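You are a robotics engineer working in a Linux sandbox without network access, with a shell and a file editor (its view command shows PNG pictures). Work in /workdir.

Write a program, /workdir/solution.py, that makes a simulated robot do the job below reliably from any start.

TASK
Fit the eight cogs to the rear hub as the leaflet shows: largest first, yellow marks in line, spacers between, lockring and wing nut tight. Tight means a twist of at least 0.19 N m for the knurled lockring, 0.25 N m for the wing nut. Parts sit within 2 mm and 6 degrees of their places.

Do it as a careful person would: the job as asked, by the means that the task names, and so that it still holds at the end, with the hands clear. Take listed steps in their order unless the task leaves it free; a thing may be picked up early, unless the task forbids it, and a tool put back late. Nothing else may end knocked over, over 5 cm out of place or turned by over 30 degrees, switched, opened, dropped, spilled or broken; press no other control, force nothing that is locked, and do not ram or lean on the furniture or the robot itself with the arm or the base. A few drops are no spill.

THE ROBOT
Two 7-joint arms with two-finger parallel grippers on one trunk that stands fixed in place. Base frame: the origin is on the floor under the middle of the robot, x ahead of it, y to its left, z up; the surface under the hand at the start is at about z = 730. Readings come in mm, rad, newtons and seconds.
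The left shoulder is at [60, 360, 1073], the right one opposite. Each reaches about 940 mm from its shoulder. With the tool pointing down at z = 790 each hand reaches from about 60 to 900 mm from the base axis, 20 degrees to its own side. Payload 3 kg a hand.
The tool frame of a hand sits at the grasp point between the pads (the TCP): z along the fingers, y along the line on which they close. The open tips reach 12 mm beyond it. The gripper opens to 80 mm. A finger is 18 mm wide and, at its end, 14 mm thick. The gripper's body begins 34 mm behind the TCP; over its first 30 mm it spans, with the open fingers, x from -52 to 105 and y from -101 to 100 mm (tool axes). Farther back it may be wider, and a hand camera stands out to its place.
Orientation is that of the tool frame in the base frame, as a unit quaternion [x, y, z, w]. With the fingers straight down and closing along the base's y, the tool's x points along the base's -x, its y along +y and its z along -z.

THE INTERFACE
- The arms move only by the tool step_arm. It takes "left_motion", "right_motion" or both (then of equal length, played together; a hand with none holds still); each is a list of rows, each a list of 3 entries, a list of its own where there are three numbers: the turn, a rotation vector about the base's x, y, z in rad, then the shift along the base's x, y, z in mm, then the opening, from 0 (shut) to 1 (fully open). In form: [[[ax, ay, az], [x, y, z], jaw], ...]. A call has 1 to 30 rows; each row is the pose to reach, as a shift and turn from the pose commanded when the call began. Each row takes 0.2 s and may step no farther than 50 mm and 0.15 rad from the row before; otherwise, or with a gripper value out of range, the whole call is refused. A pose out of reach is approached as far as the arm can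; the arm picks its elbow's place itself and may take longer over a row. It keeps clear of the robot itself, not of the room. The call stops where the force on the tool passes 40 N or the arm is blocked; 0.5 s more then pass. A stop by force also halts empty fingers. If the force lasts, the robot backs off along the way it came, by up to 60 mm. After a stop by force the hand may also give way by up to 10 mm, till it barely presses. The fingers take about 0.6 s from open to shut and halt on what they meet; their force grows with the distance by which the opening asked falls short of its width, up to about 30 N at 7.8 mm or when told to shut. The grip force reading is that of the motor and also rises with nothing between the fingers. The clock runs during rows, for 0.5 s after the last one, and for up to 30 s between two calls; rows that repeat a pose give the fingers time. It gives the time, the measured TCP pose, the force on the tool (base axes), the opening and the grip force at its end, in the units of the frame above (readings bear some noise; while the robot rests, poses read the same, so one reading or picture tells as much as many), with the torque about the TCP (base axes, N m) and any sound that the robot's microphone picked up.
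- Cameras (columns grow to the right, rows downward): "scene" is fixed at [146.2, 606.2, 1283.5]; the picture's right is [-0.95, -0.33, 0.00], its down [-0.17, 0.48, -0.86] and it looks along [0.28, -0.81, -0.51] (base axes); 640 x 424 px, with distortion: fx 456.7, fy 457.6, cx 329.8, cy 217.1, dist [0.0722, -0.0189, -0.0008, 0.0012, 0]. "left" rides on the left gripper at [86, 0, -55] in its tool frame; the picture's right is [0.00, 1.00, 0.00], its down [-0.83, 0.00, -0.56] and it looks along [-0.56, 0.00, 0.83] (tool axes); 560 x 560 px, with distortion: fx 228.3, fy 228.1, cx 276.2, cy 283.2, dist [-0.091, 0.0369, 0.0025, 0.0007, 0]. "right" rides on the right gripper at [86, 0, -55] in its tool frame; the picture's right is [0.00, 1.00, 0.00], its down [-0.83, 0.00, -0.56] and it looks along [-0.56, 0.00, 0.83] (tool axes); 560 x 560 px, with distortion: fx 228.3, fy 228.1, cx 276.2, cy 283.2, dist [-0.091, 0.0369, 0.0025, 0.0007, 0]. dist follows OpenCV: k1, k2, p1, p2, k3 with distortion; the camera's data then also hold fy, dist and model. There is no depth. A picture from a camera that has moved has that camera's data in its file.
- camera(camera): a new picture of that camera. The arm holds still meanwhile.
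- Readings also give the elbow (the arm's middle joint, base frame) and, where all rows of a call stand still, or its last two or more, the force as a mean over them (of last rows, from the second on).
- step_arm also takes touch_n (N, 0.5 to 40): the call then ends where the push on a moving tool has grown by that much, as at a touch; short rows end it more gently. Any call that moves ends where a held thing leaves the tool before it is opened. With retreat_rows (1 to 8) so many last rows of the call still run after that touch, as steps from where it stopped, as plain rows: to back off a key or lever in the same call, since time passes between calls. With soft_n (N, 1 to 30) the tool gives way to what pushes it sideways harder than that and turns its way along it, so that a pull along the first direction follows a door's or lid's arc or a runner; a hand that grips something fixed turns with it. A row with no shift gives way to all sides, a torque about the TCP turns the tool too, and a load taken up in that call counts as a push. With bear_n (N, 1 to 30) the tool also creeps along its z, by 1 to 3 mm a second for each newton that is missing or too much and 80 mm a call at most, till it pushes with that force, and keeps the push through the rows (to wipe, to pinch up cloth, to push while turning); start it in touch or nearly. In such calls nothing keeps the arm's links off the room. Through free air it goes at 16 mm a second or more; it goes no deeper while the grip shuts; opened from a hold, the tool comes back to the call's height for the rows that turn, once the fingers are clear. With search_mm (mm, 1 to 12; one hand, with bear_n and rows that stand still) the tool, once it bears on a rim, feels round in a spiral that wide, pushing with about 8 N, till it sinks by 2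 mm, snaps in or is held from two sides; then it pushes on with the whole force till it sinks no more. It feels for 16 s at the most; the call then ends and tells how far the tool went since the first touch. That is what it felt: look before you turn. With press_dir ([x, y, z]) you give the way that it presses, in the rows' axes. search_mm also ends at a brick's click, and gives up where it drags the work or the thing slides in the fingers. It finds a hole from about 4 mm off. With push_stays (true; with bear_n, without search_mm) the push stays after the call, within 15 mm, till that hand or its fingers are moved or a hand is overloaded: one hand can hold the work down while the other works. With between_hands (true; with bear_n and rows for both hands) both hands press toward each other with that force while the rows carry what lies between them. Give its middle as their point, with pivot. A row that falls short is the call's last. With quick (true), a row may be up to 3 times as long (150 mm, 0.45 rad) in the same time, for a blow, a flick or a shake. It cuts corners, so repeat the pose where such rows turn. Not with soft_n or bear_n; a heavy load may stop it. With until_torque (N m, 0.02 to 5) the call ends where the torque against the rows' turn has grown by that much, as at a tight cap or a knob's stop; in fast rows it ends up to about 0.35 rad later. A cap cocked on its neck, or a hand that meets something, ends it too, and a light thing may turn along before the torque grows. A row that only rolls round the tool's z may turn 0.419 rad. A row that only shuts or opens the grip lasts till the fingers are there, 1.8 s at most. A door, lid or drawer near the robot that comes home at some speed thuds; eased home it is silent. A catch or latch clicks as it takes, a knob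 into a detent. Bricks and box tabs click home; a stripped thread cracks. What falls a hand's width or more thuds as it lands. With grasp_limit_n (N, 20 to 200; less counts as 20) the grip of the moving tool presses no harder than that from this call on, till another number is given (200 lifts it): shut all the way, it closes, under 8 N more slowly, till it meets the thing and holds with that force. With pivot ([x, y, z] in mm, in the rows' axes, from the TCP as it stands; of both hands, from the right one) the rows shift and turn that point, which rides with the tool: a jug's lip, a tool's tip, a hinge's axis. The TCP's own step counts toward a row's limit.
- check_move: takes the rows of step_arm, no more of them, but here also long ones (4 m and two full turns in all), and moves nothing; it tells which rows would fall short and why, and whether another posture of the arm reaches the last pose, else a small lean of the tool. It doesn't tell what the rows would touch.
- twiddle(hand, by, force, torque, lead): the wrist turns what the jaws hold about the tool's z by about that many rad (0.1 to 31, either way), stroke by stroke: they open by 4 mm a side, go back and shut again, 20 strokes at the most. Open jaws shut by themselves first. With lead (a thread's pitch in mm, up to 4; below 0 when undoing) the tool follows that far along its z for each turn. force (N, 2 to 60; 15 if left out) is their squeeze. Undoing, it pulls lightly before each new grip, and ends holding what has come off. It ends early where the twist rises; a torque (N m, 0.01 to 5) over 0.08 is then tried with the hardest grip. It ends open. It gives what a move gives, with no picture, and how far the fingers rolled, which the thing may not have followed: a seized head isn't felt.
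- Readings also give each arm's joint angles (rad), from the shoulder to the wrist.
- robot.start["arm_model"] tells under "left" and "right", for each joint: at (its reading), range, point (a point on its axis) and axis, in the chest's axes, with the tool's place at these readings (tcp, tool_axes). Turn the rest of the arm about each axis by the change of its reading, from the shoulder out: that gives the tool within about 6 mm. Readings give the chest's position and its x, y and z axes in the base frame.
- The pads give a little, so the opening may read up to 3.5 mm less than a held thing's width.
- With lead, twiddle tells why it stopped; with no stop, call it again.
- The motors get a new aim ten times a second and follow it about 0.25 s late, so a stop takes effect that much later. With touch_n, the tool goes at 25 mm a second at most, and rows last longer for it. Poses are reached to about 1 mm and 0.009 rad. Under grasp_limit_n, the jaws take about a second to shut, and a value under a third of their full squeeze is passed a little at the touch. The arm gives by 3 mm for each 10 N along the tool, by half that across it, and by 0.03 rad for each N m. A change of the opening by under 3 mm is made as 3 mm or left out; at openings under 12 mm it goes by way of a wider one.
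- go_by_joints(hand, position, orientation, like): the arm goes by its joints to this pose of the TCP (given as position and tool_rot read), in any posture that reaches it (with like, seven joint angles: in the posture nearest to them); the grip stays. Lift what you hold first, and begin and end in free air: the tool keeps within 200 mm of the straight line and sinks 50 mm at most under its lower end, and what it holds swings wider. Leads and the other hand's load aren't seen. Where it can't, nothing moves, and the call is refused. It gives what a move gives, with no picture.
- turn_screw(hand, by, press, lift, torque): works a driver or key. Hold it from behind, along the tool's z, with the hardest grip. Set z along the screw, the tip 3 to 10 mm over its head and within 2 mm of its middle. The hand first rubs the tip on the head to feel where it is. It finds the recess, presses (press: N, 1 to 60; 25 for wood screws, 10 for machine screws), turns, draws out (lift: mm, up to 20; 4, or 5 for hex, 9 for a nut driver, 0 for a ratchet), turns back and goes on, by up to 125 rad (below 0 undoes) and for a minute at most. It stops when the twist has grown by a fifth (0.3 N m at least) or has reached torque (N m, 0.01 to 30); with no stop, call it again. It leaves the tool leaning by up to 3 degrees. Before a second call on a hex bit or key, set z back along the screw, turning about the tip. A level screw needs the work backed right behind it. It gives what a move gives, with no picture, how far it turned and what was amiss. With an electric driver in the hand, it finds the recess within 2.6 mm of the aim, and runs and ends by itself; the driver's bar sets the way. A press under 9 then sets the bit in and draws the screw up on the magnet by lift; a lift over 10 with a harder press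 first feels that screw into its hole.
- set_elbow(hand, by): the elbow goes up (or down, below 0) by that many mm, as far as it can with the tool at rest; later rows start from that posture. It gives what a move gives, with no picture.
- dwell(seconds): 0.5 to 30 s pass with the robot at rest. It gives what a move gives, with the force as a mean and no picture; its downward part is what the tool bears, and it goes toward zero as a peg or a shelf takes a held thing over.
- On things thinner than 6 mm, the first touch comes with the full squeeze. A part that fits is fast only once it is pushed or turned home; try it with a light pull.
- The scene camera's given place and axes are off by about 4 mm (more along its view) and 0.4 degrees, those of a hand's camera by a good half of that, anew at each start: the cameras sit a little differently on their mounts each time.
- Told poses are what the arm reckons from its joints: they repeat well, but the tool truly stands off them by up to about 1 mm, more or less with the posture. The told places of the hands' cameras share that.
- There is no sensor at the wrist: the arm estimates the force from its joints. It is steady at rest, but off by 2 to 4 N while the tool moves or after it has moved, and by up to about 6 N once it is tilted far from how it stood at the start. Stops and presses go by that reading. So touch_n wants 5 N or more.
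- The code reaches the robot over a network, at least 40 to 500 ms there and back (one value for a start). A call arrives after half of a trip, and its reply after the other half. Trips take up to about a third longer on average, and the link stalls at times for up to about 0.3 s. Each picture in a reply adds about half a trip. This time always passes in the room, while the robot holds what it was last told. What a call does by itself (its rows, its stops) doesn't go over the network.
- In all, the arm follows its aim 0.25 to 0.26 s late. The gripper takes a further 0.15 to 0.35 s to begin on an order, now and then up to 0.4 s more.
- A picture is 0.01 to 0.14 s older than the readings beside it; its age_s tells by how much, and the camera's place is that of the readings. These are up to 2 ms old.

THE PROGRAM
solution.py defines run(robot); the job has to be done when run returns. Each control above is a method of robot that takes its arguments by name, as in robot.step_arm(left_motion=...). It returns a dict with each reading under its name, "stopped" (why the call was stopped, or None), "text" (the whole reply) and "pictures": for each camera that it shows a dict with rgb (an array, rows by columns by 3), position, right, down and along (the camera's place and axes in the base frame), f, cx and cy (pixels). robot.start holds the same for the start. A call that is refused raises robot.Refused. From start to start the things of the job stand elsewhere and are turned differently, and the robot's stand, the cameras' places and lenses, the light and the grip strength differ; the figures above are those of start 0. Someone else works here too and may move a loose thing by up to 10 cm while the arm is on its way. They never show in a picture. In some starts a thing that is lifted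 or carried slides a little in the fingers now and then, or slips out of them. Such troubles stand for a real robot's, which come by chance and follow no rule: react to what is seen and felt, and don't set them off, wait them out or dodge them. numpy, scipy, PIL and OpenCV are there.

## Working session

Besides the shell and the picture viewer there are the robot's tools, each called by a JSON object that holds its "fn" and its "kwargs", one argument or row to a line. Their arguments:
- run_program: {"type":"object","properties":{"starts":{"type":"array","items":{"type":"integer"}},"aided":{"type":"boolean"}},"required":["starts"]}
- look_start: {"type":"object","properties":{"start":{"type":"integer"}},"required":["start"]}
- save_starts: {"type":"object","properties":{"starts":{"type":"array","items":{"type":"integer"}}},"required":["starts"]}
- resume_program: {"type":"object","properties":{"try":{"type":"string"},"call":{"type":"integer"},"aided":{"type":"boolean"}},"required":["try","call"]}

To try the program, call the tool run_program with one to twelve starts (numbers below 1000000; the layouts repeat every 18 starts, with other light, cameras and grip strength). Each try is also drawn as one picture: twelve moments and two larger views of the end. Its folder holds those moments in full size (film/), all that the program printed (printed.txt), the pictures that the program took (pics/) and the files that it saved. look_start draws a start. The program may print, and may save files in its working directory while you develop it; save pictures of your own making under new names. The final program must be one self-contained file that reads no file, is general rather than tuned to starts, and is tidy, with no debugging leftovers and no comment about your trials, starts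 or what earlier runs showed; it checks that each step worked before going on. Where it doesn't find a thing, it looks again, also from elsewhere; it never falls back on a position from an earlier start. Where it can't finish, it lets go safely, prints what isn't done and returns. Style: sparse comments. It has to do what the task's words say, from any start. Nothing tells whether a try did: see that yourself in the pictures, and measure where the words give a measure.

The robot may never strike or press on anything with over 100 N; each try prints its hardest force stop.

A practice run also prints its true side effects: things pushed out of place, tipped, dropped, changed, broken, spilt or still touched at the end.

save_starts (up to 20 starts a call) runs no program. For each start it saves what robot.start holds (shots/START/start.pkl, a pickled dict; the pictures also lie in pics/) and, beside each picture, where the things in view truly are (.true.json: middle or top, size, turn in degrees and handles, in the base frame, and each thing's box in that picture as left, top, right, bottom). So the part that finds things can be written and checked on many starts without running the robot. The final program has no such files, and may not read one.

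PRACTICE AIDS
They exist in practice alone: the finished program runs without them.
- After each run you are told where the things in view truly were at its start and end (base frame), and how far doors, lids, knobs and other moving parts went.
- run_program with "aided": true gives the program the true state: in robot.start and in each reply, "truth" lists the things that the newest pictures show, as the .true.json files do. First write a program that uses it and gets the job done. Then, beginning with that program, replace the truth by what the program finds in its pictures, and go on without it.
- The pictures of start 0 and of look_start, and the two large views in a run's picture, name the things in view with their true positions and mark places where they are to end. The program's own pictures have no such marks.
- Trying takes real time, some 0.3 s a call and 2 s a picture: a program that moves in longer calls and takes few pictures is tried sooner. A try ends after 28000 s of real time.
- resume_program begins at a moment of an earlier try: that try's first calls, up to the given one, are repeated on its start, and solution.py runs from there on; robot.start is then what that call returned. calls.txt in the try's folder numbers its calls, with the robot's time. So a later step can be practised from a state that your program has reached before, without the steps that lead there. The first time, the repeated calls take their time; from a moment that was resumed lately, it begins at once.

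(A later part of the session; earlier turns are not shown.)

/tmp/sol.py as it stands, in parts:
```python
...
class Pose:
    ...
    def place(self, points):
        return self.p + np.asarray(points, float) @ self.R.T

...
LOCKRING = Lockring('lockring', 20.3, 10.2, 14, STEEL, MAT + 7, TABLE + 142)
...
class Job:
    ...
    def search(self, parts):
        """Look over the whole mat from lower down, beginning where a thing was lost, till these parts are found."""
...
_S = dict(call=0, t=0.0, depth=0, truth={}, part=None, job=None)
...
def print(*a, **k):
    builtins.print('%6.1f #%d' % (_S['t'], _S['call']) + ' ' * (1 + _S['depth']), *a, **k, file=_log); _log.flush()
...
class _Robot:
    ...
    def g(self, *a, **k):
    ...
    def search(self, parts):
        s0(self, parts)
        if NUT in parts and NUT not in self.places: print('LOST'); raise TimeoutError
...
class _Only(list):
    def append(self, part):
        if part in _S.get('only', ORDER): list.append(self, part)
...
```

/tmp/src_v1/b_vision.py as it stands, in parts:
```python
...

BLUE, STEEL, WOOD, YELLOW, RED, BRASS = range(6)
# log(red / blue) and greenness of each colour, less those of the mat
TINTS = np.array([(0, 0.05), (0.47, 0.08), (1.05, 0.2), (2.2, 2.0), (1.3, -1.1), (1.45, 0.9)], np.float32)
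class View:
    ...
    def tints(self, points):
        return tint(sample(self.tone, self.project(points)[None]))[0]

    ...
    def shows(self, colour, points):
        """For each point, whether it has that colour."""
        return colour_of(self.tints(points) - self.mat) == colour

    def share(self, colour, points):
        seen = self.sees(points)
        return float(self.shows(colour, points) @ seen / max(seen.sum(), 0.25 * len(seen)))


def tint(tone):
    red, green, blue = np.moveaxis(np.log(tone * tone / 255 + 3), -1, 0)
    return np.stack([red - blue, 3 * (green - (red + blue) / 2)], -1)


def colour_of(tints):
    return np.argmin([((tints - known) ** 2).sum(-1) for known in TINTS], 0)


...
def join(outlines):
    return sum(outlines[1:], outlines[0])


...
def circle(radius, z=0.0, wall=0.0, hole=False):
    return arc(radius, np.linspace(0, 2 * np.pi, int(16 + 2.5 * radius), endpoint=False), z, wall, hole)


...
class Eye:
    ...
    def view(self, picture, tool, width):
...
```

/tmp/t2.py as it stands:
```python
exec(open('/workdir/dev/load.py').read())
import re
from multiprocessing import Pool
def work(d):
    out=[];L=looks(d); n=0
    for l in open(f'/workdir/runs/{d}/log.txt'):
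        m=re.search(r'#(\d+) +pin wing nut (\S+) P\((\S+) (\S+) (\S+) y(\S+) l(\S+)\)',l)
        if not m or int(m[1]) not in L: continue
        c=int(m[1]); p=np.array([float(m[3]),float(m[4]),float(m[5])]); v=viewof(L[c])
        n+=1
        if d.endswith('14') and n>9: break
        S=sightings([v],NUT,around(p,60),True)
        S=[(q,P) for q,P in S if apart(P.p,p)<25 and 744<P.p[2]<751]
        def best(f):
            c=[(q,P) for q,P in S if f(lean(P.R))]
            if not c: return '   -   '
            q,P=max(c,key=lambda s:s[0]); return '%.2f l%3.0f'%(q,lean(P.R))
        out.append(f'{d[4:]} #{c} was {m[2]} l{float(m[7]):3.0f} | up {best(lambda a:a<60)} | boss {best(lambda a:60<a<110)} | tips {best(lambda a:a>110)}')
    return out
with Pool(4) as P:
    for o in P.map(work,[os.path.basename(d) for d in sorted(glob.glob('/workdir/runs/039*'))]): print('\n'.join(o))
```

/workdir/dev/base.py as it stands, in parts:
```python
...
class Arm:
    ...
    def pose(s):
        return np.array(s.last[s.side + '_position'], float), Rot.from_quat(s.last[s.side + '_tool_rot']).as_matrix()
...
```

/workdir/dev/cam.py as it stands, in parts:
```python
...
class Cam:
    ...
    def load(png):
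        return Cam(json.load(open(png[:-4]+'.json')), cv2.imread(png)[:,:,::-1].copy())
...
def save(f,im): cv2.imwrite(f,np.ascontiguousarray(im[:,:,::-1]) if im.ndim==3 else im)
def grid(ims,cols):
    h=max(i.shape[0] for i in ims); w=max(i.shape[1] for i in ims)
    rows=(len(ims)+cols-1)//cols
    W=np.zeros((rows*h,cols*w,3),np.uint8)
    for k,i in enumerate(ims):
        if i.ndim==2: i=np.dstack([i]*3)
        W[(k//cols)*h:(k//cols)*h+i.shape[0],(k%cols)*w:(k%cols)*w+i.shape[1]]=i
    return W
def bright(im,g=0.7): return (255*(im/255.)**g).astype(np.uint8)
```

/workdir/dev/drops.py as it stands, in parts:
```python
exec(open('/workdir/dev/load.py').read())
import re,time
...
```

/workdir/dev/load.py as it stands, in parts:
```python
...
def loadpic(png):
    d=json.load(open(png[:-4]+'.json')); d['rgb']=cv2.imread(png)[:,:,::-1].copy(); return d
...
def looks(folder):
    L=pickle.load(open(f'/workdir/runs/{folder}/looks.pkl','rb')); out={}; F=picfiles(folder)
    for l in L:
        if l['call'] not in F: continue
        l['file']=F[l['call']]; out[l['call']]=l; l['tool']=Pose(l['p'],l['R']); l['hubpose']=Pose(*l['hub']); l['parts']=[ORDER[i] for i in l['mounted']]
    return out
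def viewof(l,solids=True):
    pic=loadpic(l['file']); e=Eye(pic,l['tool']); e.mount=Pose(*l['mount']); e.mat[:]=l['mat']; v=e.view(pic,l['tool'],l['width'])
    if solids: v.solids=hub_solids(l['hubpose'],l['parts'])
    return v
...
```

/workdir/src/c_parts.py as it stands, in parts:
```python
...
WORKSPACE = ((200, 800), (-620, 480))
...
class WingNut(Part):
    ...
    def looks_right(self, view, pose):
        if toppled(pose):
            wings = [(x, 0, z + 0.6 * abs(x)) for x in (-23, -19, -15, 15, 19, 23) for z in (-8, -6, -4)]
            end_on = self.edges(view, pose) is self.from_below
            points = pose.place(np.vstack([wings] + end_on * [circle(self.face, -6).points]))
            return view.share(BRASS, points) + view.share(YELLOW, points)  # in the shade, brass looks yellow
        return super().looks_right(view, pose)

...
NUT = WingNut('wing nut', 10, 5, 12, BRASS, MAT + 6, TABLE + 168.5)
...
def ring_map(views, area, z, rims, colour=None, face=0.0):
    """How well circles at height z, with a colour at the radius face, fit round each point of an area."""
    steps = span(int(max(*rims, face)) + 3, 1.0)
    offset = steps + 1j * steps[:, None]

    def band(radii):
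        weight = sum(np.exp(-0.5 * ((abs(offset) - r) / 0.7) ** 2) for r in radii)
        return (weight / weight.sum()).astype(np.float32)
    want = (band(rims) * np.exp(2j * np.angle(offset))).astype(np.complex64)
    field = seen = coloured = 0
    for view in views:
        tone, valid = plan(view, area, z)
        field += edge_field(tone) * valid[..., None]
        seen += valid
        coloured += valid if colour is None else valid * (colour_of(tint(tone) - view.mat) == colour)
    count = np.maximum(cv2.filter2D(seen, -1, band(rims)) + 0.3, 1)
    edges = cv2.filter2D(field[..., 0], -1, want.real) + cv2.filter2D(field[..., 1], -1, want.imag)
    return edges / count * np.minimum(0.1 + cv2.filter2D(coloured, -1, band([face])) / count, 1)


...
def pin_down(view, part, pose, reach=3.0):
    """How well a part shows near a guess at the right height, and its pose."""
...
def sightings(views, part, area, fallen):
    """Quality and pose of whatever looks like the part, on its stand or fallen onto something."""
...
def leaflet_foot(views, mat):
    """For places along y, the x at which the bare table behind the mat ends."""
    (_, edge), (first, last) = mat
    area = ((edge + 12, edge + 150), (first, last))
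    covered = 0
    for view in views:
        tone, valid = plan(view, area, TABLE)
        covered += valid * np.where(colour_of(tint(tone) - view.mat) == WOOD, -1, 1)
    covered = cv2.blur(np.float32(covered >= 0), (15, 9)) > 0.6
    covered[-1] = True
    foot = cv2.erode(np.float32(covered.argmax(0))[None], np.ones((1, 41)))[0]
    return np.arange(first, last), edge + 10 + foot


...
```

{"fn": "run_program", "kwargs": {
  "starts": [5,7,9,14,3],
  "aided": true
}}

```text
start 5: the program ran to its end; ended at 269 s after 167 calls; force stops 0; side effects: wh nut is still touched; picture: runs/041_start5/film.png
truly, at the start (base frame, mm): twenty-one tooth cog middle [445.0, 50.0, 762.0], turned -80.0 degrees; cog spacer middle [550.0, -290.0, 756.0], turned -90.0 degrees; nineteen tooth cog middle [340.0, 145.0, 762.0], turned -115.0 degrees; cog spacer middle [550.0, -370.0, 756.0], turned -90.0 degrees; seventeen tooth cog middle [560.0, 50.0, 762.0], turned -60.0 degrees; cog spacer middle [550.0, -450.0, 756.0], turned -90.0 degrees; sixteen tooth cog middle [560.0, 155.0, 762.0], turned -105.0 degrees; cog spacer middle [475.0, -330.0, 756.0], turned -90.0 degrees; fifteen tooth cog middle [332.0, 35.0, 762.0], turned -90.0 degrees; cog spacer middle [475.0, -410.0, 756.0], turned -90.0 degrees; fourteen tooth cog middle [445.0, 160.0, 762.0], turned -70.0 degrees; cog spacer middle [475.0, -490.0, 756.0], turned -90.0 degrees; thirteen tooth cog middle [560.0, -45.0, 762.0], turned -125.0 degrees; cog spacer middle [400.0, -290.0, 756.0], turned -90.0 degrees; twelve tooth cog middle [445.0, -53.0, 762.0], turned -75.0 degrees; axle sleeve middle [578.0, -242.0, 748.0], turned 41.0 degrees
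truly, at the end (base frame, mm): twenty-one tooth cog middle [445.0, 50.0, 762.0], turned -80.0 degrees; nineteen tooth cog middle [340.0, 145.0, 762.0], turned -115.0 degrees; cog spacer middle [550.0, -370.0, 756.0], turned -90.0 degrees; seventeen tooth cog middle [560.0, 50.0, 762.0], turned -60.0 degrees; cog spacer middle [550.0, -450.0, 756.0], turned -90.0 degrees; sixteen tooth cog middle [560.0, 155.0, 762.0], turned -105.0 degrees; fifteen tooth cog middle [332.0, 35.0, 762.0], turned -90.0 degrees; cog spacer middle [475.0, -410.0, 756.0], turned -90.0 degrees; fourteen tooth cog middle [445.0, 160.0, 762.0], turned -70.0 degrees; cog spacer middle [475.0, -490.0, 756.0], turned -90.0 degrees; thirteen tooth cog middle [560.0, -45.0, 762.0], turned -125.0 degrees; cog spacer middle [400.0, -290.0, 756.0], turned -90.0 degrees; twelve tooth cog middle [445.0, -53.0, 762.0], turned -75.0 degrees; axle sleeve middle [578.0, -242.0, 748.0], turned 40.0 degrees; axle washer middle [340.0, -225.0, 752.0], turned -90.0 degrees; knurled lockring middle [358.0, -46.0, 746.0], turned 76.0 degrees

start 7: the program ran to its end; ended at 370 s after 232 calls; force stops 0; side effects: wh nut is still touched; picture: runs/041_start7/film.png
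truly, at the start (base frame, mm): twenty-one tooth cog middle [545.0, 200.0, 762.0], turned -80.0 degrees; cog spacer middle [650.0, -140.0, 756.0], turned -90.0 degrees; nineteen tooth cog middle [440.0, 295.0, 762.0], turned -115.0 degrees; cog spacer middle [650.0, -220.0, 756.0], turned -90.0 degrees; seventeen tooth cog middle [660.0, 200.0, 762.0], turned -60.0 degrees; cog spacer middle [650.0, -300.0, 756.0], turned -90.0 degrees; sixteen tooth cog middle [660.0, 305.0, 762.0], turned -105.0 degrees; cog spacer middle [575.0, -180.0, 756.0], turned -90.0 degrees; fifteen tooth cog middle [432.0, 185.0, 762.0], turned -90.0 degrees; cog spacer middle [575.0, -260.0, 756.0], turned -90.0 degrees; fourteen tooth cog middle [545.0, 310.0, 762.0], turned -70.0 degrees; cog spacer middle [575.0, -340.0, 756.0], turned -90.0 degrees; thirteen tooth cog middle [660.0, 105.0, 762.0], turned -125.0 degrees; cog spacer middle [500.0, -140.0, 756.0], turned -90.0 degrees; twelve tooth cog middle [545.0, 97.0, 762.0], turned -75.0 degrees; axle sleeve middle [658.0, -40.0, 748.0], turned -79.0 degrees
truly, at the end (base frame, mm): twenty-one tooth cog middle [545.0, 200.0, 762.0], turned -80.0 degrees; cog spacer middle [650.0, -140.0, 756.0], turned -90.0 degrees; nineteen tooth cog middle [440.0, 295.0, 762.0], turned -115.0 degrees; cog spacer middle [650.0, -220.0, 756.0], turned -90.0 degrees; seventeen tooth cog middle [660.0, 200.0, 762.0], turned -60.0 degrees; cog spacer middle [650.0, -300.0, 756.0], turned -90.0 degrees; sixteen tooth cog middle [660.0, 305.0, 762.0], turned -105.0 degrees; cog spacer middle [575.0, -180.0, 756.0], turned -90.0 degrees; fifteen tooth cog middle [432.0, 185.0, 762.0], turned -90.0 degrees; cog spacer middle [575.0, -260.0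, 756.0], turned -90.0 degrees; fourteen tooth cog middle [545.0, 310.0, 762.0], turned -70.0 degrees; cog spacer middle [575.0, -340.0, 756.0], turned -90.0 degrees; thirteen tooth cog middle [660.0, 105.0, 762.0], turned -125.0 degrees; cog spacer middle [500.0, -140.0, 756.0], turned -90.0 degrees; twelve tooth cog middle [545.0, 97.0, 762.0], turned -75.0 degrees; axle sleeve middle [658.0, -40.0, 748.0], turned -79.0 degrees

start 9: the program ran to its end; ended at 294 s after 178 calls; force stops 0; side effects: none; picture: runs/041_start9/film.png
truly, at the start (base frame, mm): twenty-one tooth cog middle [445.0, 150.0, 762.0], turned -80.0 degrees; cog spacer middle [550.0, -190.0, 756.0], turned -90.0 degrees; nineteen tooth cog middle [340.0, 245.0, 762.0], turned -115.0 degrees; cog spacer middle [550.0, -270.0, 756.0], turned -90.0 degrees; seventeen tooth cog middle [560.0, 150.0, 762.0], turned -60.0 degrees; cog spacer middle [550.0, -350.0, 756.0], turned -90.0 degrees; sixteen tooth cog middle [560.0, 255.0, 762.0], turned -105.0 degrees; cog spacer middle [475.0, -230.0, 756.0], turned -90.0 degrees; fifteen tooth cog middle [332.0, 135.0, 762.0], turned -90.0 degrees; cog spacer middle [475.0, -310.0, 756.0], turned -90.0 degrees; fourteen tooth cog middle [445.0, 260.0, 762.0], turned -70.0 degrees; cog spacer middle [475.0, -390.0, 756.0], turned -90.0 degrees; thirteen tooth cog middle [560.0, 55.0, 762.0], turned -125.0 degrees; cog spacer middle [400.0, -190.0, 756.0], turned -90.0 degrees; twelve tooth cog middle [445.0, 47.0, 762.0], turned -75.0 degrees; axle sleeve middle [318.0, -201.0, 748.0], turned 1.0 degrees
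truly, at the end (base frame, mm): twenty-one tooth cog middle [445.0, 150.0, 762.0], turned -80.0 degrees; cog spacer middle [550.0, -190.0, 756.0], turned -90.0 degrees; nineteen tooth cog middle [340.0, 245.0, 762.0], turned -115.0 degrees; cog spacer middle [550.0, -270.0, 756.0], turned -90.0 degrees; seventeen tooth cog middle [560.0, 150.0, 762.0], turned -60.0 degrees; cog spacer middle [550.0, -350.0, 756.0], turned -90.0 degrees; sixteen tooth cog middle [560.0, 255.0, 762.0], turned -105.0 degrees; cog spacer middle [475.0, -230.0, 756.0], turned -90.0 degrees; fifteen tooth cog middle [332.0, 135.0, 762.0], turned -90.0 degrees; cog spacer middle [475.0, -310.0, 756.0], turned -90.0 degrees; fourteen tooth cog middle [445.0, 260.0, 762.0], turned -70.0 degrees; cog spacer middle [475.0, -390.0, 756.0], turned -90.0 degrees; thirteen tooth cog middle [560.0, 55.0, 762.0], turned -125.0 degrees; cog spacer middle [400.0, -190.0, 756.0], turned -90.0 degrees; twelve tooth cog middle [445.0, 47.0, 762.0], turned -75.0 degrees; axle sleeve middle [318.0, -201.0, 748.0], turned 1.0 degrees

start 14: the program ran to its end; ended at 117 s after 84 calls; force stops 0; side effects: none; picture: runs/041_start14/film.png
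truly, at the start (base frame, mm): twenty-one tooth cog middle [445.0, 200.0, 762.0], turned -80.0 degrees; cog spacer middle [550.0, -140.0, 756.0], turned -90.0 degrees; nineteen tooth cog middle [340.0, 295.0, 762.0], turned -115.0 degrees; cog spacer middle [550.0, -220.0, 756.0], turned -90.0 degrees; seventeen tooth cog middle [560.0, 200.0, 762.0], turned -60.0 degrees; cog spacer middle [550.0, -300.0, 756.0], turned -90.0 degrees; sixteen tooth cog middle [560.0, 305.0, 762.0], turned -105.0 degrees; cog spacer middle [475.0, -180.0, 756.0], turned -90.0 degrees; fifteen tooth cog middle [332.0, 185.0, 762.0], turned -90.0 degrees; cog spacer middle [475.0, -260.0, 756.0], turned -90.0 degrees; fourteen tooth cog middle [445.0, 310.0, 762.0], turned -70.0 degrees; cog spacer middle [475.0, -340.0, 756.0], turned -90.0 degrees; thirteen tooth cog middle [560.0, 105.0, 762.0], turned -125.0 degrees; cog spacer middle [400.0, -140.0, 756.0], turned -90.0 degrees; twelve tooth cog middle [445.0, 97.0, 762.0], turned -75.0 degrees; axle sleeve middle [376.0, 255.0, 748.0], turned 104.0 degrees
truly, at the end (base frame, mm): twenty-one tooth cog middle [445.0, 200.0, 762.0], turned -80.0 degrees; cog spacer middle [550.0, -140.0, 756.0], turned -90.0 degrees; nineteen tooth cog middle [340.0, 295.0, 762.0], turned -115.0 degrees; cog spacer middle [550.0, -220.0, 756.0], turned -90.0 degrees; seventeen tooth cog middle [560.0, 200.0, 762.0], turned -60.0 degrees; cog spacer middle [550.0, -300.0, 756.0], turned -90.0 degrees; sixteen tooth cog middle [560.0, 305.0, 762.0], turned -105.0 degrees; cog spacer middle [475.0, -180.0, 756.0], turned -90.0 degrees; fifteen tooth cog middle [332.0, 185.0, 762.0], turned -90.0 degrees; cog spacer middle [475.0, -260.0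, 756.0], turned -90.0 degrees; fourteen tooth cog middle [445.0, 310.0, 762.0], turned -70.0 degrees; cog spacer middle [475.0, -340.0, 756.0], turned -90.0 degrees; thirteen tooth cog middle [560.0, 105.0, 762.0], turned -125.0 degrees; cog spacer middle [400.0, -140.0, 756.0], turned -90.0 degrees; twelve tooth cog middle [445.0, 97.0, 762.0], turned -75.0 degrees; axle sleeve middle [376.0, 255.0, 748.0], turned 104.0 degrees

start 3: the program ran to its end; ended at 368 s after 198 calls; force stops 0; side effects: none; picture: runs/041_start3/film.png
truly, at the start (base frame, mm): twenty-one tooth cog middle [495.0, 200.0, 762.0], turned -80.0 degrees; cog spacer middle [600.0, -140.0, 756.0], turned -90.0 degrees; nineteen tooth cog middle [390.0, 295.0, 762.0], turned -115.0 degrees; cog spacer middle [600.0, -220.0, 756.0], turned -90.0 degrees; seventeen tooth cog middle [610.0, 200.0, 762.0], turned -60.0 degrees; cog spacer middle [600.0, -300.0, 756.0], turned -90.0 degrees; sixteen tooth cog middle [610.0, 305.0, 762.0], turned -105.0 degrees; cog spacer middle [525.0, -180.0, 756.0], turned -90.0 degrees; fifteen tooth cog middle [382.0, 185.0, 762.0], turned -90.0 degrees; cog spacer middle [525.0, -260.0, 756.0], turned -90.0 degrees; fourteen tooth cog middle [495.0, 310.0, 762.0], turned -70.0 degrees; cog spacer middle [525.0, -340.0, 756.0], turned -90.0 degrees; thirteen tooth cog middle [610.0, 105.0, 762.0], turned -125.0 degrees; cog spacer middle [450.0, -140.0, 756.0], turned -90.0 degrees; twelve tooth cog middle [495.0, 97.0, 762.0], turned -75.0 degrees; axle sleeve middle [653.0, -27.0, 748.0], turned 110.0 degrees
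truly, at the end (base frame, mm): twenty-one tooth cog middle [495.0, 200.0, 762.0], turned -80.0 degrees; cog spacer middle [600.0, -140.0, 756.0], turned -90.0 degrees; nineteen tooth cog middle [390.0, 295.0, 762.0], turned -115.0 degrees; cog spacer middle [600.0, -220.0, 756.0], turned -90.0 degrees; seventeen tooth cog middle [610.0, 200.0, 762.0], turned -60.0 degrees; cog spacer middle [600.0, -300.0, 756.0], turned -90.0 degrees; sixteen tooth cog middle [610.0, 305.0, 762.0], turned -105.0 degrees; cog spacer middle [525.0, -180.0, 756.0], turned -90.0 degrees; fifteen tooth cog middle [382.0, 185.0, 762.0], turned -90.0 degrees; cog spacer middle [525.0, -260.0, 756.0], turned -90.0 degrees; fourteen tooth cog middle [495.0, 310.0, 762.0], turned -70.0 degrees; cog spacer middle [525.0, -340.0, 756.0], turned -90.0 degrees; thirteen tooth cog middle [610.0, 105.0, 762.0], turned -125.0 degrees; cog spacer middle [450.0, -140.0, 756.0], turned -90.0 degrees; twelve tooth cog middle [495.0, 97.0, 762.0], turned -75.0 degrees; axle sleeve middle [653.0, -27.0, 748.0], turned 110.0 degrees
```

```bash
cd /workdir; dev/nt 041
```

```text
-- 041_start14
#18 pin 0.41 l0.0;#84 LOST;
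-- 041_start3
#18 pin 0.82 l0.0;#22 UP 0;#41 pin 0.62 l127.7;#41 TIP;#63 pin 0.70 l128.1;#63 TIP;#92 pin 0.79 l91.2;#92 TIP;#113 pin 0.79 l0.0;#117 UP 1;#120 thud;#198 LOST;
-- 041_start5
#17 pin 0.01 l0.0;#21 pin 0.68 l0.0;#25 UP 0;#28 thud;#44 pin 0.74 l0.0;#48 UP 1;#51 thud;#67 pin 0.56 l127.4;#67 TIP;#90 pin 0.69 l128.9;#90 TIP;#119 pin 0.72 l92.3;#119 TIP;#140 pin 0.61 l0.0;#144 UP 2;#147 thud;#163 pin 0.71 l0.0;#167 UP 3;
-- 041_start7
#18 pin 0.80 l0.0;#22 UP 0;#25 thud;#55 pin 0.72 l91.5;#55 TIP;#76 pin 0.74 l0.0;#80 UP 1;#83 thud;#99 pin 0.65 l129.1;#99 TIP;#120 pin 0.69 l89.5;#120 TIP;#141 pin 0.80 l0.0;#145 UP 2;#148 thud;#164 pin 0.59 l127.7;#164 TIP;#186 pin 0.61 l128.7;#186 TIP;#207 pin 0.74 l91.9;#207 TIP;#228 pin 0.79 l0.0;#232 UP 3;
-- 041_start9
#18 pin 0.80 l0.0;#22 UP 0;#25 thud;#49 pin 0.73 l89.9;#49 TIP;#70 pin 0.64 l0.0;#74 UP 1;#77 thud;#93 pin 0.77 l0.0;#97 UP 2;#100 thud;#178 LOST;
```

```bash
cd /workdir; dev/lg 041_start14 14 30 190; dev/ev 041_start3 | tail -5; dev/ev 041_start9 | tail -5; cat > /tmp/t4.py <<'E'
exec(open('/workdir/dev/load.py').read())
ims=[]
for d,c0 in (('14',14),('3',121),('9',101)):
    L=looks('041_start'+d); k=[c for c in L if c>c0][:3]
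    for c in k:
        im=bright(loadpic(L[c]['file'])['rgb'],0.6).copy(); cv2.putText(im,f'{d} #{c}',(5,20),0,0.7,(0,255,0)); ims.append(im[:420])
save('/tmp/o.png',grid(ims,3))
E
python3 /tmp/t4.py
```

```text
 21.7 #14 . l 7 530.2 286.6 929.7 y0.1 t34.1 w 80.0 g 0.1 F [0.4, -1.0, -1.8] Tz -0.32 q7 0.1 
 21.7 #15 > take_stock [v,v,v,v] [[200,800],[-620,480]] [21-tooth cog,spacer 1,19-tooth cog,spacer 2,17-tooth cog,spacer 3]
 21.7 #15 < take_stock None 21g:0.86(445 200 762) sp1:0.80(401 -139 757) 19g:0.76(340 294 762) sp2:0.79(552 -219 757) 17g:0.83(560 200 762) sp3:0.78(476 -340 757) 16g:0.86(560 305 762) sp4:0
 21.7 #15 > search []
 21.7 #15 < search None
 21.7 #15 < survey None
 21.7 #15 ========= wing nut real 49
 33.2 #16 . r 12 342.1 -285.8 950.6 y-91.1 t32.7 w 34.7 g 0.2 F [0.2, -1.6, -1.3] Tz 0.03 q7 1.1 
 35.1 #17 . r 6 341.8 -285.4 796.5 y-89.1 t33.9 w 34.7 g 0.1 F [-1.6, -1.7, -0.8] Tz -0.13 q7 0.3 
 35.1 #18 pin wing nut 0.41 P(340.5 -285.3 745.0 y-89.1 l0.0) true []
 35.1 #18 > take_stock [v] [[221,461],[-404,-164]] [wing nut]
 35.1 #18 < take_stock None 
 35.1 #18 > search [wing nut]
 37.4 #19 . r 3 341.7 -285.0 929.9 y-91.2 t32.9 w 34.7 g 0.0 F [-1.6, -2.3, -0.8] Tz -0.13 q7 1.1 
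 40.4 #20 . r 12 398.9 -324.4 950.1 y0.0 t34.1 w 34.7 g 0.0 F [0.1, -2.6, 0.7] Tz -0.23 q7 0.1 
 41.9 #21 . r 4 399.2 -324.4 870.3 y0.0 t34.0 w 34.7 g 0.1 F [0.6, -2.1, 0.2] Tz -0.15 q7 0.0 
 43.1 #23 . r 2 398.7 -324.1 930.3 y0.0 t33.8 w 34.7 g 0.1 F [1.3, -2.8, -0.2] Tz -0.2 q7 0.1 
 44.2 #24 . r 2 399.8 -243.9 949.3 y0.1 t34.2 w 34.7 g 0.1 F [0.7, -4.6, -1.3] Tz -0.37 q7 0.2 
 45.6 #25 . r 4 399.1 -244.1 870.2 y0.0 t34.2 w 34.7 g 0.1 F [0.5, -2.8, 1.0] Tz -0.15 q7 0.2 
 45.6 #26 > take_stock [v,v] [[209,509],[-434,-134]] [wing nut]
 45.6 #26 < take_stock None 
 48.0 #27 . r 2 399.3 -244.7 930.1 y0.0 t34.1 w 34.7 g 0.0 F [1.4, -2.2, -0.7] Tz -0.27 q7 0.2 
 49.3 #28 . r 3 398.3 -339.2 950.1 y-0.4 t33.9 w 34.7 g 0.2 F [-0.4, 0.2, -0.9] Tz -0.05 q7 0.0 
 50.7 #29 . r 4 399.1 -338.5 869.8 y0.1 t34.2 w 34.7 g 0.0 F [0.7, -1.4, 0.4] Tz -0.1 q7 0.0 
247.8 #120 r heard: thud
250.2 #121 DROPPED
250.2 #121 ! mount dropped on purpose
265.6 #132 < take_stock None wit:0.67(409 -192 750)
(none) (none) (none) (none) (none) (none) (none) (none) (none) 366.9 #198 time limit
180.3 #100 r heard: thud
182.6 #101 DROPPED
182.6 #101 ! mount dropped on purpose
195.9 #112 < take_stock None wit:0.63(350 -247 750)
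(none) (none) (none) (none) (none) (none) (none) (none) (none) 293.6 #178 time limit
```

View /tmp/o.png

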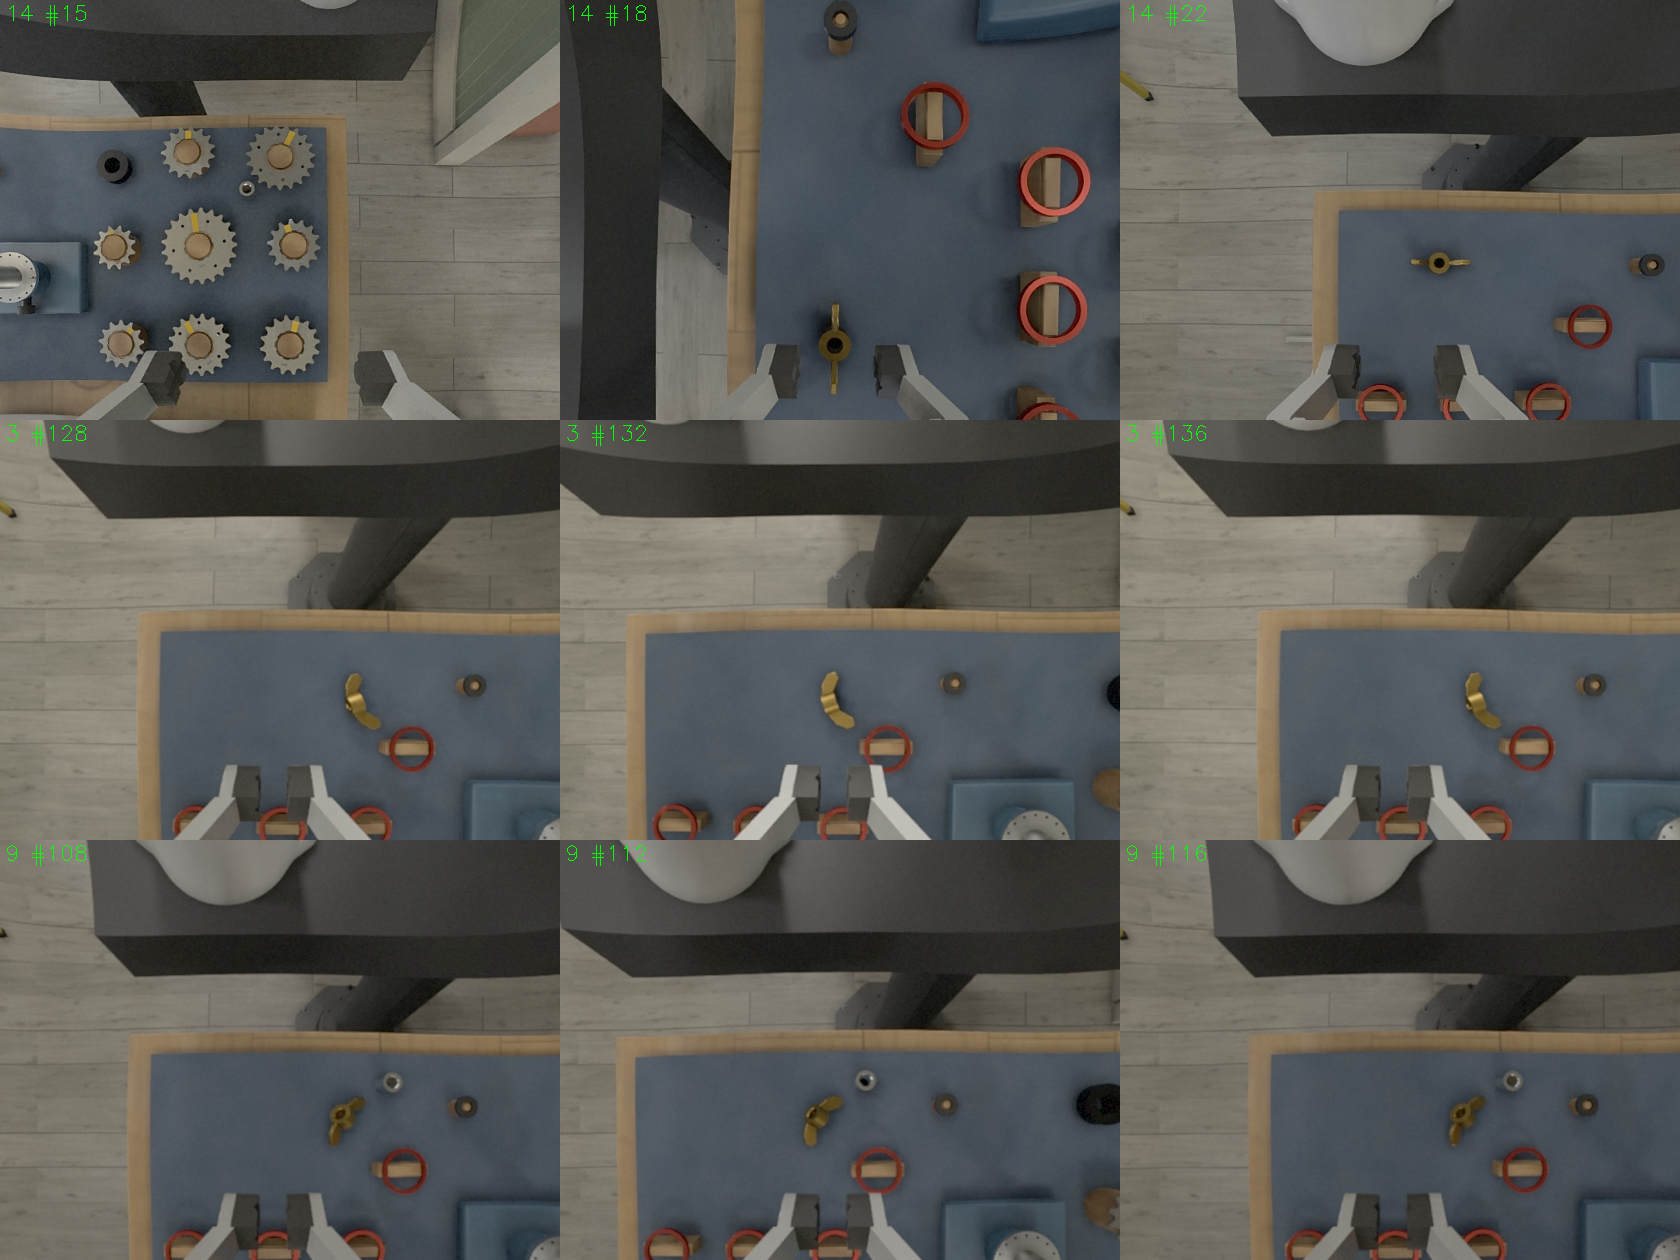

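```bash
cd /workdir; grep -n "colour_of\|BRASS" src/[a-y]*.py; python3 - <<'E'
f='src/b_vision.py'; s=open(f).read()
s=s.replace('''BLUE, STEEL, WOOD, YELLOW, RED, BRASS = range(6)
''','''BLUE, STEEL, WOOD, YELLOW, RED, GOLD = range(6)
BRASS = (GOLD, YELLOW)  # in the light and in the shade
''')
s=s.replace("return colour_of(self.tints(points) - self.mat) == colour","return has_colour(self.tints(points) - self.mat, colour)")
s=s.replace('''def colour_of(tints):
    return np.argmin([((tints - known) ** 2).sum(-1) for known in TINTS], 0)
''','''def has_colour(tints, colour):
    return np.isin(np.argmin([((tints - known) ** 2).sum(-1) for known in TINTS], 0), colour)
''')
open(f,'w').write(s)
f='src/c_parts.py'; s=open(f).read()
s=s.replace("valid * (colour_of(tint(tone) - view.mat) == colour)","valid * has_colour(tint(tone) - view.mat, colour)")
s=s.replace("np.where(colour_of(tint(tone) - view.mat) == WOOD, -1, 1)","np.where(has_colour(tint(tone) - view.mat, WOOD), -1, 1)")
s=s.replace('''            points = pose.place(np.vstack([wings] + end_on * [circle(self.face, -6).points]))
            return view.share(BRASS, points) + view.share(YELLOW, points)  # in the shade, brass looks yellow
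''','''            return view.share(BRASS, pose.place(np.vstack([wings] + end_on * [circle(self.face, -6).points])))
''')
open(f,'w').write(s)
E
grep -n "colour_of" src/*.py
cat > /tmp/t5.py <<'E'
exec(open('/workdir/dev/load.py').read())
import re
from multiprocessing import Pool
def work(d):
    L=looks(d); out=[]
    V=[viewof(l) for c,l in L.items() if 'survey' in l['by'] and 'look_down' in l['by'] and 'search' not in l['by']]
    S=sorted(sightings(V,NUT,WORKSPACE,False),key=lambda s:-s[0])
    out.append(' '.join('%.2f(%.0f %.0f y%.0f)'%(q,*P.p[:2],P.yaw) for q,P in S[:2]))
    for l in open(f'/workdir/runs/{d}/log.txt'):
        m=re.search(r'#(\d+) +pin wing nut (\S+) P\((\S+) (\S+) (\S+) y(\S+) l0',l)
        if m and int(m[1]) in L:
            q,P=pin_down(viewof(L[int(m[1])]),NUT,Pose([float(m[3]),float(m[4]),745]),4); out.append('pin %s>%.2f y%s>%.1f'%(m[2],q,m[6],P.yaw)); break
    return d+' '+' | '.join(out)
with Pool(2) as P:
    for o in P.map(work,[os.path.basename(d) for d in sorted(glob.glob('/workdir/runs/03[57]*'))]+['041_start14']): print(o)
E
time python3 /tmp/t5.py;  python3 /tmp/t2.py | grep -E "was .... l1[23]" | cut -c1-100
```

```text
src/b_vision.py:5:BLUE, STEEL, WOOD, YELLOW, RED, BRASS = range(6)
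src/b_vision.py:69:        return colour_of(self.tints(points) - self.mat) == colour
src/b_vision.py:81:def colour_of(tints):
src/c_parts.py:202:        return Pose(pose.p, pose.R @ turn(Z, bearing(view, BRASS, pose, (15, 18, 21, 24), 9, 2)[0]))
src/c_parts.py:209:            return view.share(BRASS, points) + view.share(YELLOW, points)  # in the shade, brass looks yellow
src/c_parts.py:213:        spots = patches(views, area, z + 4.6, BRASS) if fallen else []
src/c_parts.py:237:NUT = WingNut('wing nut', 10, 5, 12, BRASS, MAT + 6, TABLE + 168.5)
src/c_parts.py:279:        coloured += valid if colour is None else valid * (colour_of(tint(tone) - view.mat) == colour)
src/c_parts.py:293:    return sum(valid * (colour_of(tint(tone) - view.mat) == colour) for view, tone, valid in plans)
src/c_parts.py:419:        covered += valid * np.where(colour_of(tint(tone) - view.mat) == WOOD, -1, 1)
035_start84 0.83(356 -342 y-11) | pin 0.80>0.80 y-13.4>-13.3
035_start85 0.76(338 -334 y-90) | pin 0.78>0.79 y-90.8>90.0
035_start86 0.70(339 -285 y-90) | pin 0.77>0.76 y-87.7>-87.7
035_start87 0.75(340 -335 y90) | pin 0.84>0.85 y-89.5>-89.8
035_start88 0.82(441 -334 y-89) | pin 0.88>0.88 y-89.8>-89.8
035_start89 0.74(389 -435 y89) | pin 0.73>0.72 y89.6>-90.0
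035_start90 0.63(321 -436 y-44) | pin 0.77>0.77 y-56.4>-56.4
035_start91 0.67(339 -336 y-89) | pin 0.81>0.82 y-89.8>-89.8
035_start92 0.65(326 -324 y-48) | pin 0.82>0.82 y-58.3>-58.5
035_start93 0.75(390 -285 y90) | pin 0.88>0.88 y89.4>90.0
035_start94 0.78(359 -349 y71) | pin 0.82>0.82 y72.6>72.9
035_start97 0.79(440 -283 y-90)
037_start100 0.67(337 -351 y-31) | pin 0.72>0.72 y-41.6>-41.1
037_start101 0.77(339 -335 y-89) | pin 0.86>0.85 y-88.4>-89.2
037_start102 0.77(356 -343 y-9) | pin 0.79>0.79 y-11.0>-11.0
037_start103 0.76(340 -335 y-90) | pin 0.86>0.86 y-91.1>89.0
037_start104 0.73(339 -285 y-90) | pin 0.64>0.79 y-89.7>-89.7
037_start105 0.72(339 -334 y-90)
037_start106 0.70(440 -332 y-90) | pin 0.77>0.77 y-90.6>89.6
037_start107 0.79(388 -435 y-90) | pin 0.79>0.78 y90.1>-89.7
037_start95 0.82(341 -435 y-88) | pin 0.84>0.84 y-89.8>-89.8
037_start96 0.69(452 -375 y-43) | pin 0.76>0.76 y-43.2>-43.4
037_start98 0.78(340 -335 y-89) | pin 0.82>0.83 y-90.2>89.6
037_start99 0.77(326 -328 y-88) | pin 0.88>0.88 y-89.7>-89.2
041_start14 0.73(342 -284 y-90) | pin 0.41>0.84 y-89.1>-89.4
start14 #85 was 0.26 l127 | up 0.58 l  0 | boss 0.20 l103 | tips 0.57 l138
start14 #93 was 0.23 l127 | up 0.55 l  0 | boss 0.14 l 94 | tips 0.58 l140
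start14 #101 was 0.23 l126 | up 0.58 l  0 | boss 0.13 l 92 | tips 0.58 l139
start4 #108 was 0.45 l129 | up 0.54 l  0 | boss 0.21 l 92 | tips 0.23 l129
start4 #120 was 0.19 l127 | up 0.54 l  0 | boss 0.17 l 90 | tips 0.20 l130
start4 #130 was 0.27 l127 | up 0.45 l  0 | boss 0.12 l 88 | tips 0.17 l126
start5 #107 was 0.17 l127 | up 0.47 l  0 | boss 0.09 l 88 | tips 0.51 l139
start5 #115 was 0.49 l130 | up 0.54 l  0 | boss 0.16 l 95 | tips 0.53 l139
start5 #127 was 0.64 l130 | up 0.32 l  0 | boss 0.43 l 99 | tips 0.64 l130
start5 #139 was 0.14 l130 | up 0.44 l  0 | boss 0.11 l 93 | tips 0.55 l132
start7 #131 was 0.50 l129 | up 0.48 l  0 | boss 0.22 l 92 | tips 0.60 l132
start7 #143 was 0.37 l129 | up 0.45 l  0 | boss 0.10 l 96 | tips 0.61 l130
start7 #153 was 0.63 l131 | up 0.36 l  0 | boss 0.47 l 99 | tips 0.67 l125
start7 #165 was 0.52 l136 | up 0.47 l  0 | boss 0.10 l 96 | tips 0.60 l130
start9 #142 was 0.70 l129 | up 0.35 l  0 | boss 0.47 l103 | tips 0.70 l129
start9 #154 was 0.15 l127 | up 0.56 l  0 | boss 0.15 l 94 | tips 0.62 l126
start9 #164 was 0.18 l127 | up 0.50 l  0 | boss 0.15 l 91 | tips 0.60 l127
start9 #174 was 0.19 l127 | up 0.49 l  0 | boss 0.09 l 92 | tips 0.63 l127
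real	0m21.524s
user	0m38.636s
sys	0m2.183s
```

```bash
cd /workdir; cat > dev/plan_l.py <<'E'
def setup(n, robot):
    _S['limit'] = 260; _S['only'] = [LOCKRING]
    LOCKRING.holds = ((0, 9.5), (20, 10.0), (34, 10.0))
    g0 = grips
    want = 20 if n % 2 else 34
    globals()['grips'] = lambda arm, part, pose: [g for g in g0(arm, part, pose) if g.choice[1][0] == want]
E
dev/mk dev/plan_l.py
```

```text
1773 solution.py
```

{"fn": "run_program", "kwargs": {
  "starts": [2,15,6],
  "aided": true
}}

```text
start 2: the program ran to its end; ended at 191 s after 77 calls; force stops 0; side effects: none; picture: runs/042_start2/film.png
truly, at the start (base frame, mm): twenty-one tooth cog middle [445.0, 150.0, 762.0], turned -80.0 degrees; cog spacer middle [550.0, -190.0, 756.0], turned -90.0 degrees; nineteen tooth cog middle [340.0, 245.0, 762.0], turned -115.0 degrees; cog spacer middle [550.0, -270.0, 756.0], turned -90.0 degrees; seventeen tooth cog middle [560.0, 150.0, 762.0], turned -60.0 degrees; cog spacer middle [550.0, -350.0, 756.0], turned -90.0 degrees; sixteen tooth cog middle [560.0, 255.0, 762.0], turned -105.0 degrees; cog spacer middle [475.0, -230.0, 756.0], turned -90.0 degrees; fifteen tooth cog middle [332.0, 135.0, 762.0], turned -90.0 degrees; cog spacer middle [475.0, -310.0, 756.0], turned -90.0 degrees; fourteen tooth cog middle [445.0, 260.0, 762.0], turned -70.0 degrees; cog spacer middle [475.0, -390.0, 756.0], turned -90.0 degrees; thirteen tooth cog middle [560.0, 55.0, 762.0], turned -125.0 degrees; cog spacer middle [400.0, -190.0, 756.0], turned -90.0 degrees; twelve tooth cog middle [445.0, 47.0, 762.0], turned -75.0 degrees; axle sleeve middle [420.0, 200.0, 748.0], turned -85.0 degrees
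truly, at the end (base frame, mm): twenty-one tooth cog middle [445.0, 150.0, 762.0], turned -80.0 degrees; cog spacer middle [550.0, -190.0, 756.0], turned -90.0 degrees; nineteen tooth cog middle [340.0, 245.0, 762.0], turned -115.0 degrees; cog spacer middle [550.0, -270.0, 756.0], turned -90.0 degrees; seventeen tooth cog middle [560.0, 150.0, 762.0], turned -60.0 degrees; cog spacer middle [550.0, -350.0, 756.0], turned -90.0 degrees; sixteen tooth cog middle [560.0, 255.0, 762.0], turned -105.0 degrees; cog spacer middle [475.0, -230.0, 756.0], turned -90.0 degrees; fifteen tooth cog middle [332.0, 135.0, 762.0], turned -90.0 degrees; cog spacer middle [475.0, -310.0, 756.0], turned -90.0 degrees; fourteen tooth cog middle [445.0, 260.0, 762.0], turned -70.0 degrees; cog spacer middle [475.0, -390.0, 756.0], turned -90.0 degrees; thirteen tooth cog middle [560.0, 55.0, 762.0], turned -125.0 degrees; cog spacer middle [400.0, -190.0, 756.0], turned -90.0 degrees; twelve tooth cog middle [445.0, 47.0, 762.0], turned -75.0 degrees; axle sleeve middle [420.0, 200.0, 748.0], turned -85.0 degrees

start 15: the program ran to its end; ended at 180 s after 80 calls; force stops 0; side effects: none; picture: runs/042_start15/film.png
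truly, at the start (base frame, mm): twenty-one tooth cog middle [445.0, 150.0, 762.0], turned -80.0 degrees; cog spacer middle [550.0, -190.0, 756.0], turned -90.0 degrees; nineteen tooth cog middle [340.0, 245.0, 762.0], turned -115.0 degrees; cog spacer middle [550.0, -270.0, 756.0], turned -90.0 degrees; seventeen tooth cog middle [560.0, 150.0, 762.0], turned -60.0 degrees; cog spacer middle [550.0, -350.0, 756.0], turned -90.0 degrees; sixteen tooth cog middle [560.0, 255.0, 762.0], turned -105.0 degrees; cog spacer middle [475.0, -230.0, 756.0], turned -90.0 degrees; fifteen tooth cog middle [332.0, 135.0, 762.0], turned -90.0 degrees; cog spacer middle [475.0, -310.0, 756.0], turned -90.0 degrees; fourteen tooth cog middle [445.0, 260.0, 762.0], turned -70.0 degrees; cog spacer middle [475.0, -390.0, 756.0], turned -90.0 degrees; thirteen tooth cog middle [560.0, 55.0, 762.0], turned -125.0 degrees; cog spacer middle [400.0, -190.0, 756.0], turned -90.0 degrees; twelve tooth cog middle [445.0, 47.0, 762.0], turned -75.0 degrees; axle sleeve middle [395.0, -386.0, 748.0], turned -176.0 degrees
truly, at the end (base frame, mm): twenty-one tooth cog middle [445.0, 150.0, 762.0], turned -80.0 degrees; cog spacer middle [550.0, -190.0, 756.0], turned -90.0 degrees; nineteen tooth cog middle [340.0, 245.0, 762.0], turned -115.0 degrees; cog spacer middle [550.0, -270.0, 756.0], turned -90.0 degrees; seventeen tooth cog middle [560.0, 150.0, 762.0], turned -60.0 degrees; cog spacer middle [550.0, -350.0, 756.0], turned -90.0 degrees; sixteen tooth cog middle [560.0, 255.0, 762.0], turned -105.0 degrees; cog spacer middle [475.0, -230.0, 756.0], turned -90.0 degrees; fifteen tooth cog middle [332.0, 135.0, 762.0], turned -90.0 degrees; cog spacer middle [475.0, -310.0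, 756.0], turned -90.0 degrees; fourteen tooth cog middle [445.0, 260.0, 762.0], turned -70.0 degrees; cog spacer middle [475.0, -390.0, 756.0], turned -90.0 degrees; thirteen tooth cog middle [560.0, 55.0, 762.0], turned -125.0 degrees; cog spacer middle [400.0, -190.0, 756.0], turned -90.0 degrees; twelve tooth cog middle [445.0, 47.0, 762.0], turned -75.0 degrees; axle sleeve middle [395.0, -386.0, 748.0], turned -176.0 degrees

start 6: the program ran to its end; ended at 176 s after 77 calls; force stops 0; side effects: none; picture: runs/042_start6/film.png
truly, at the start (base frame, mm): twenty-one tooth cog middle [545.0, 100.0, 762.0], turned -80.0 degrees; cog spacer middle [650.0, -240.0, 756.0], turned -90.0 degrees; nineteen tooth cog middle [440.0, 195.0, 762.0], turned -115.0 degrees; cog spacer middle [650.0, -320.0, 756.0], turned -90.0 degrees; seventeen tooth cog middle [660.0, 100.0, 762.0], turned -60.0 degrees; cog spacer middle [650.0, -400.0, 756.0], turned -90.0 degrees; sixteen tooth cog middle [660.0, 205.0, 762.0], turned -105.0 degrees; cog spacer middle [575.0, -280.0, 756.0], turned -90.0 degrees; fifteen tooth cog middle [432.0, 85.0, 762.0], turned -90.0 degrees; cog spacer middle [575.0, -360.0, 756.0], turned -90.0 degrees; fourteen tooth cog middle [545.0, 210.0, 762.0], turned -70.0 degrees; cog spacer middle [575.0, -440.0, 756.0], turned -90.0 degrees; thirteen tooth cog middle [660.0, 5.0, 762.0], turned -125.0 degrees; cog spacer middle [500.0, -240.0, 756.0], turned -90.0 degrees; twelve tooth cog middle [545.0, -3.0, 762.0], turned -75.0 degrees; axle sleeve middle [695.0, -82.0, 748.0], turned -22.0 degrees
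truly, at the end (base frame, mm): twenty-one tooth cog middle [545.0, 100.0, 762.0], turned -80.0 degrees; cog spacer middle [650.0, -240.0, 756.0], turned -90.0 degrees; nineteen tooth cog middle [440.0, 195.0, 762.0], turned -115.0 degrees; cog spacer middle [650.0, -320.0, 756.0], turned -90.0 degrees; seventeen tooth cog middle [660.0, 100.0, 762.0], turned -60.0 degrees; cog spacer middle [650.0, -400.0, 756.0], turned -90.0 degrees; sixteen tooth cog middle [660.0, 205.0, 762.0], turned -105.0 degrees; cog spacer middle [575.0, -280.0, 756.0], turned -90.0 degrees; fifteen tooth cog middle [432.0, 85.0, 762.0], turned -90.0 degrees; cog spacer middle [575.0, -360.0, 756.0], turned -90.0 degrees; fourteen tooth cog middle [545.0, 210.0, 762.0], turned -70.0 degrees; cog spacer middle [575.0, -440.0, 756.0], turned -90.0 degrees; thirteen tooth cog middle [660.0, 5.0, 762.0], turned -125.0 degrees; cog spacer middle [500.0, -240.0, 756.0], turned -90.0 degrees; twelve tooth cog middle [545.0, -3.0, 762.0], turned -75.0 degrees; axle sleeve middle [695.0, -82.0, 748.0], turned -22.0 degrees
```

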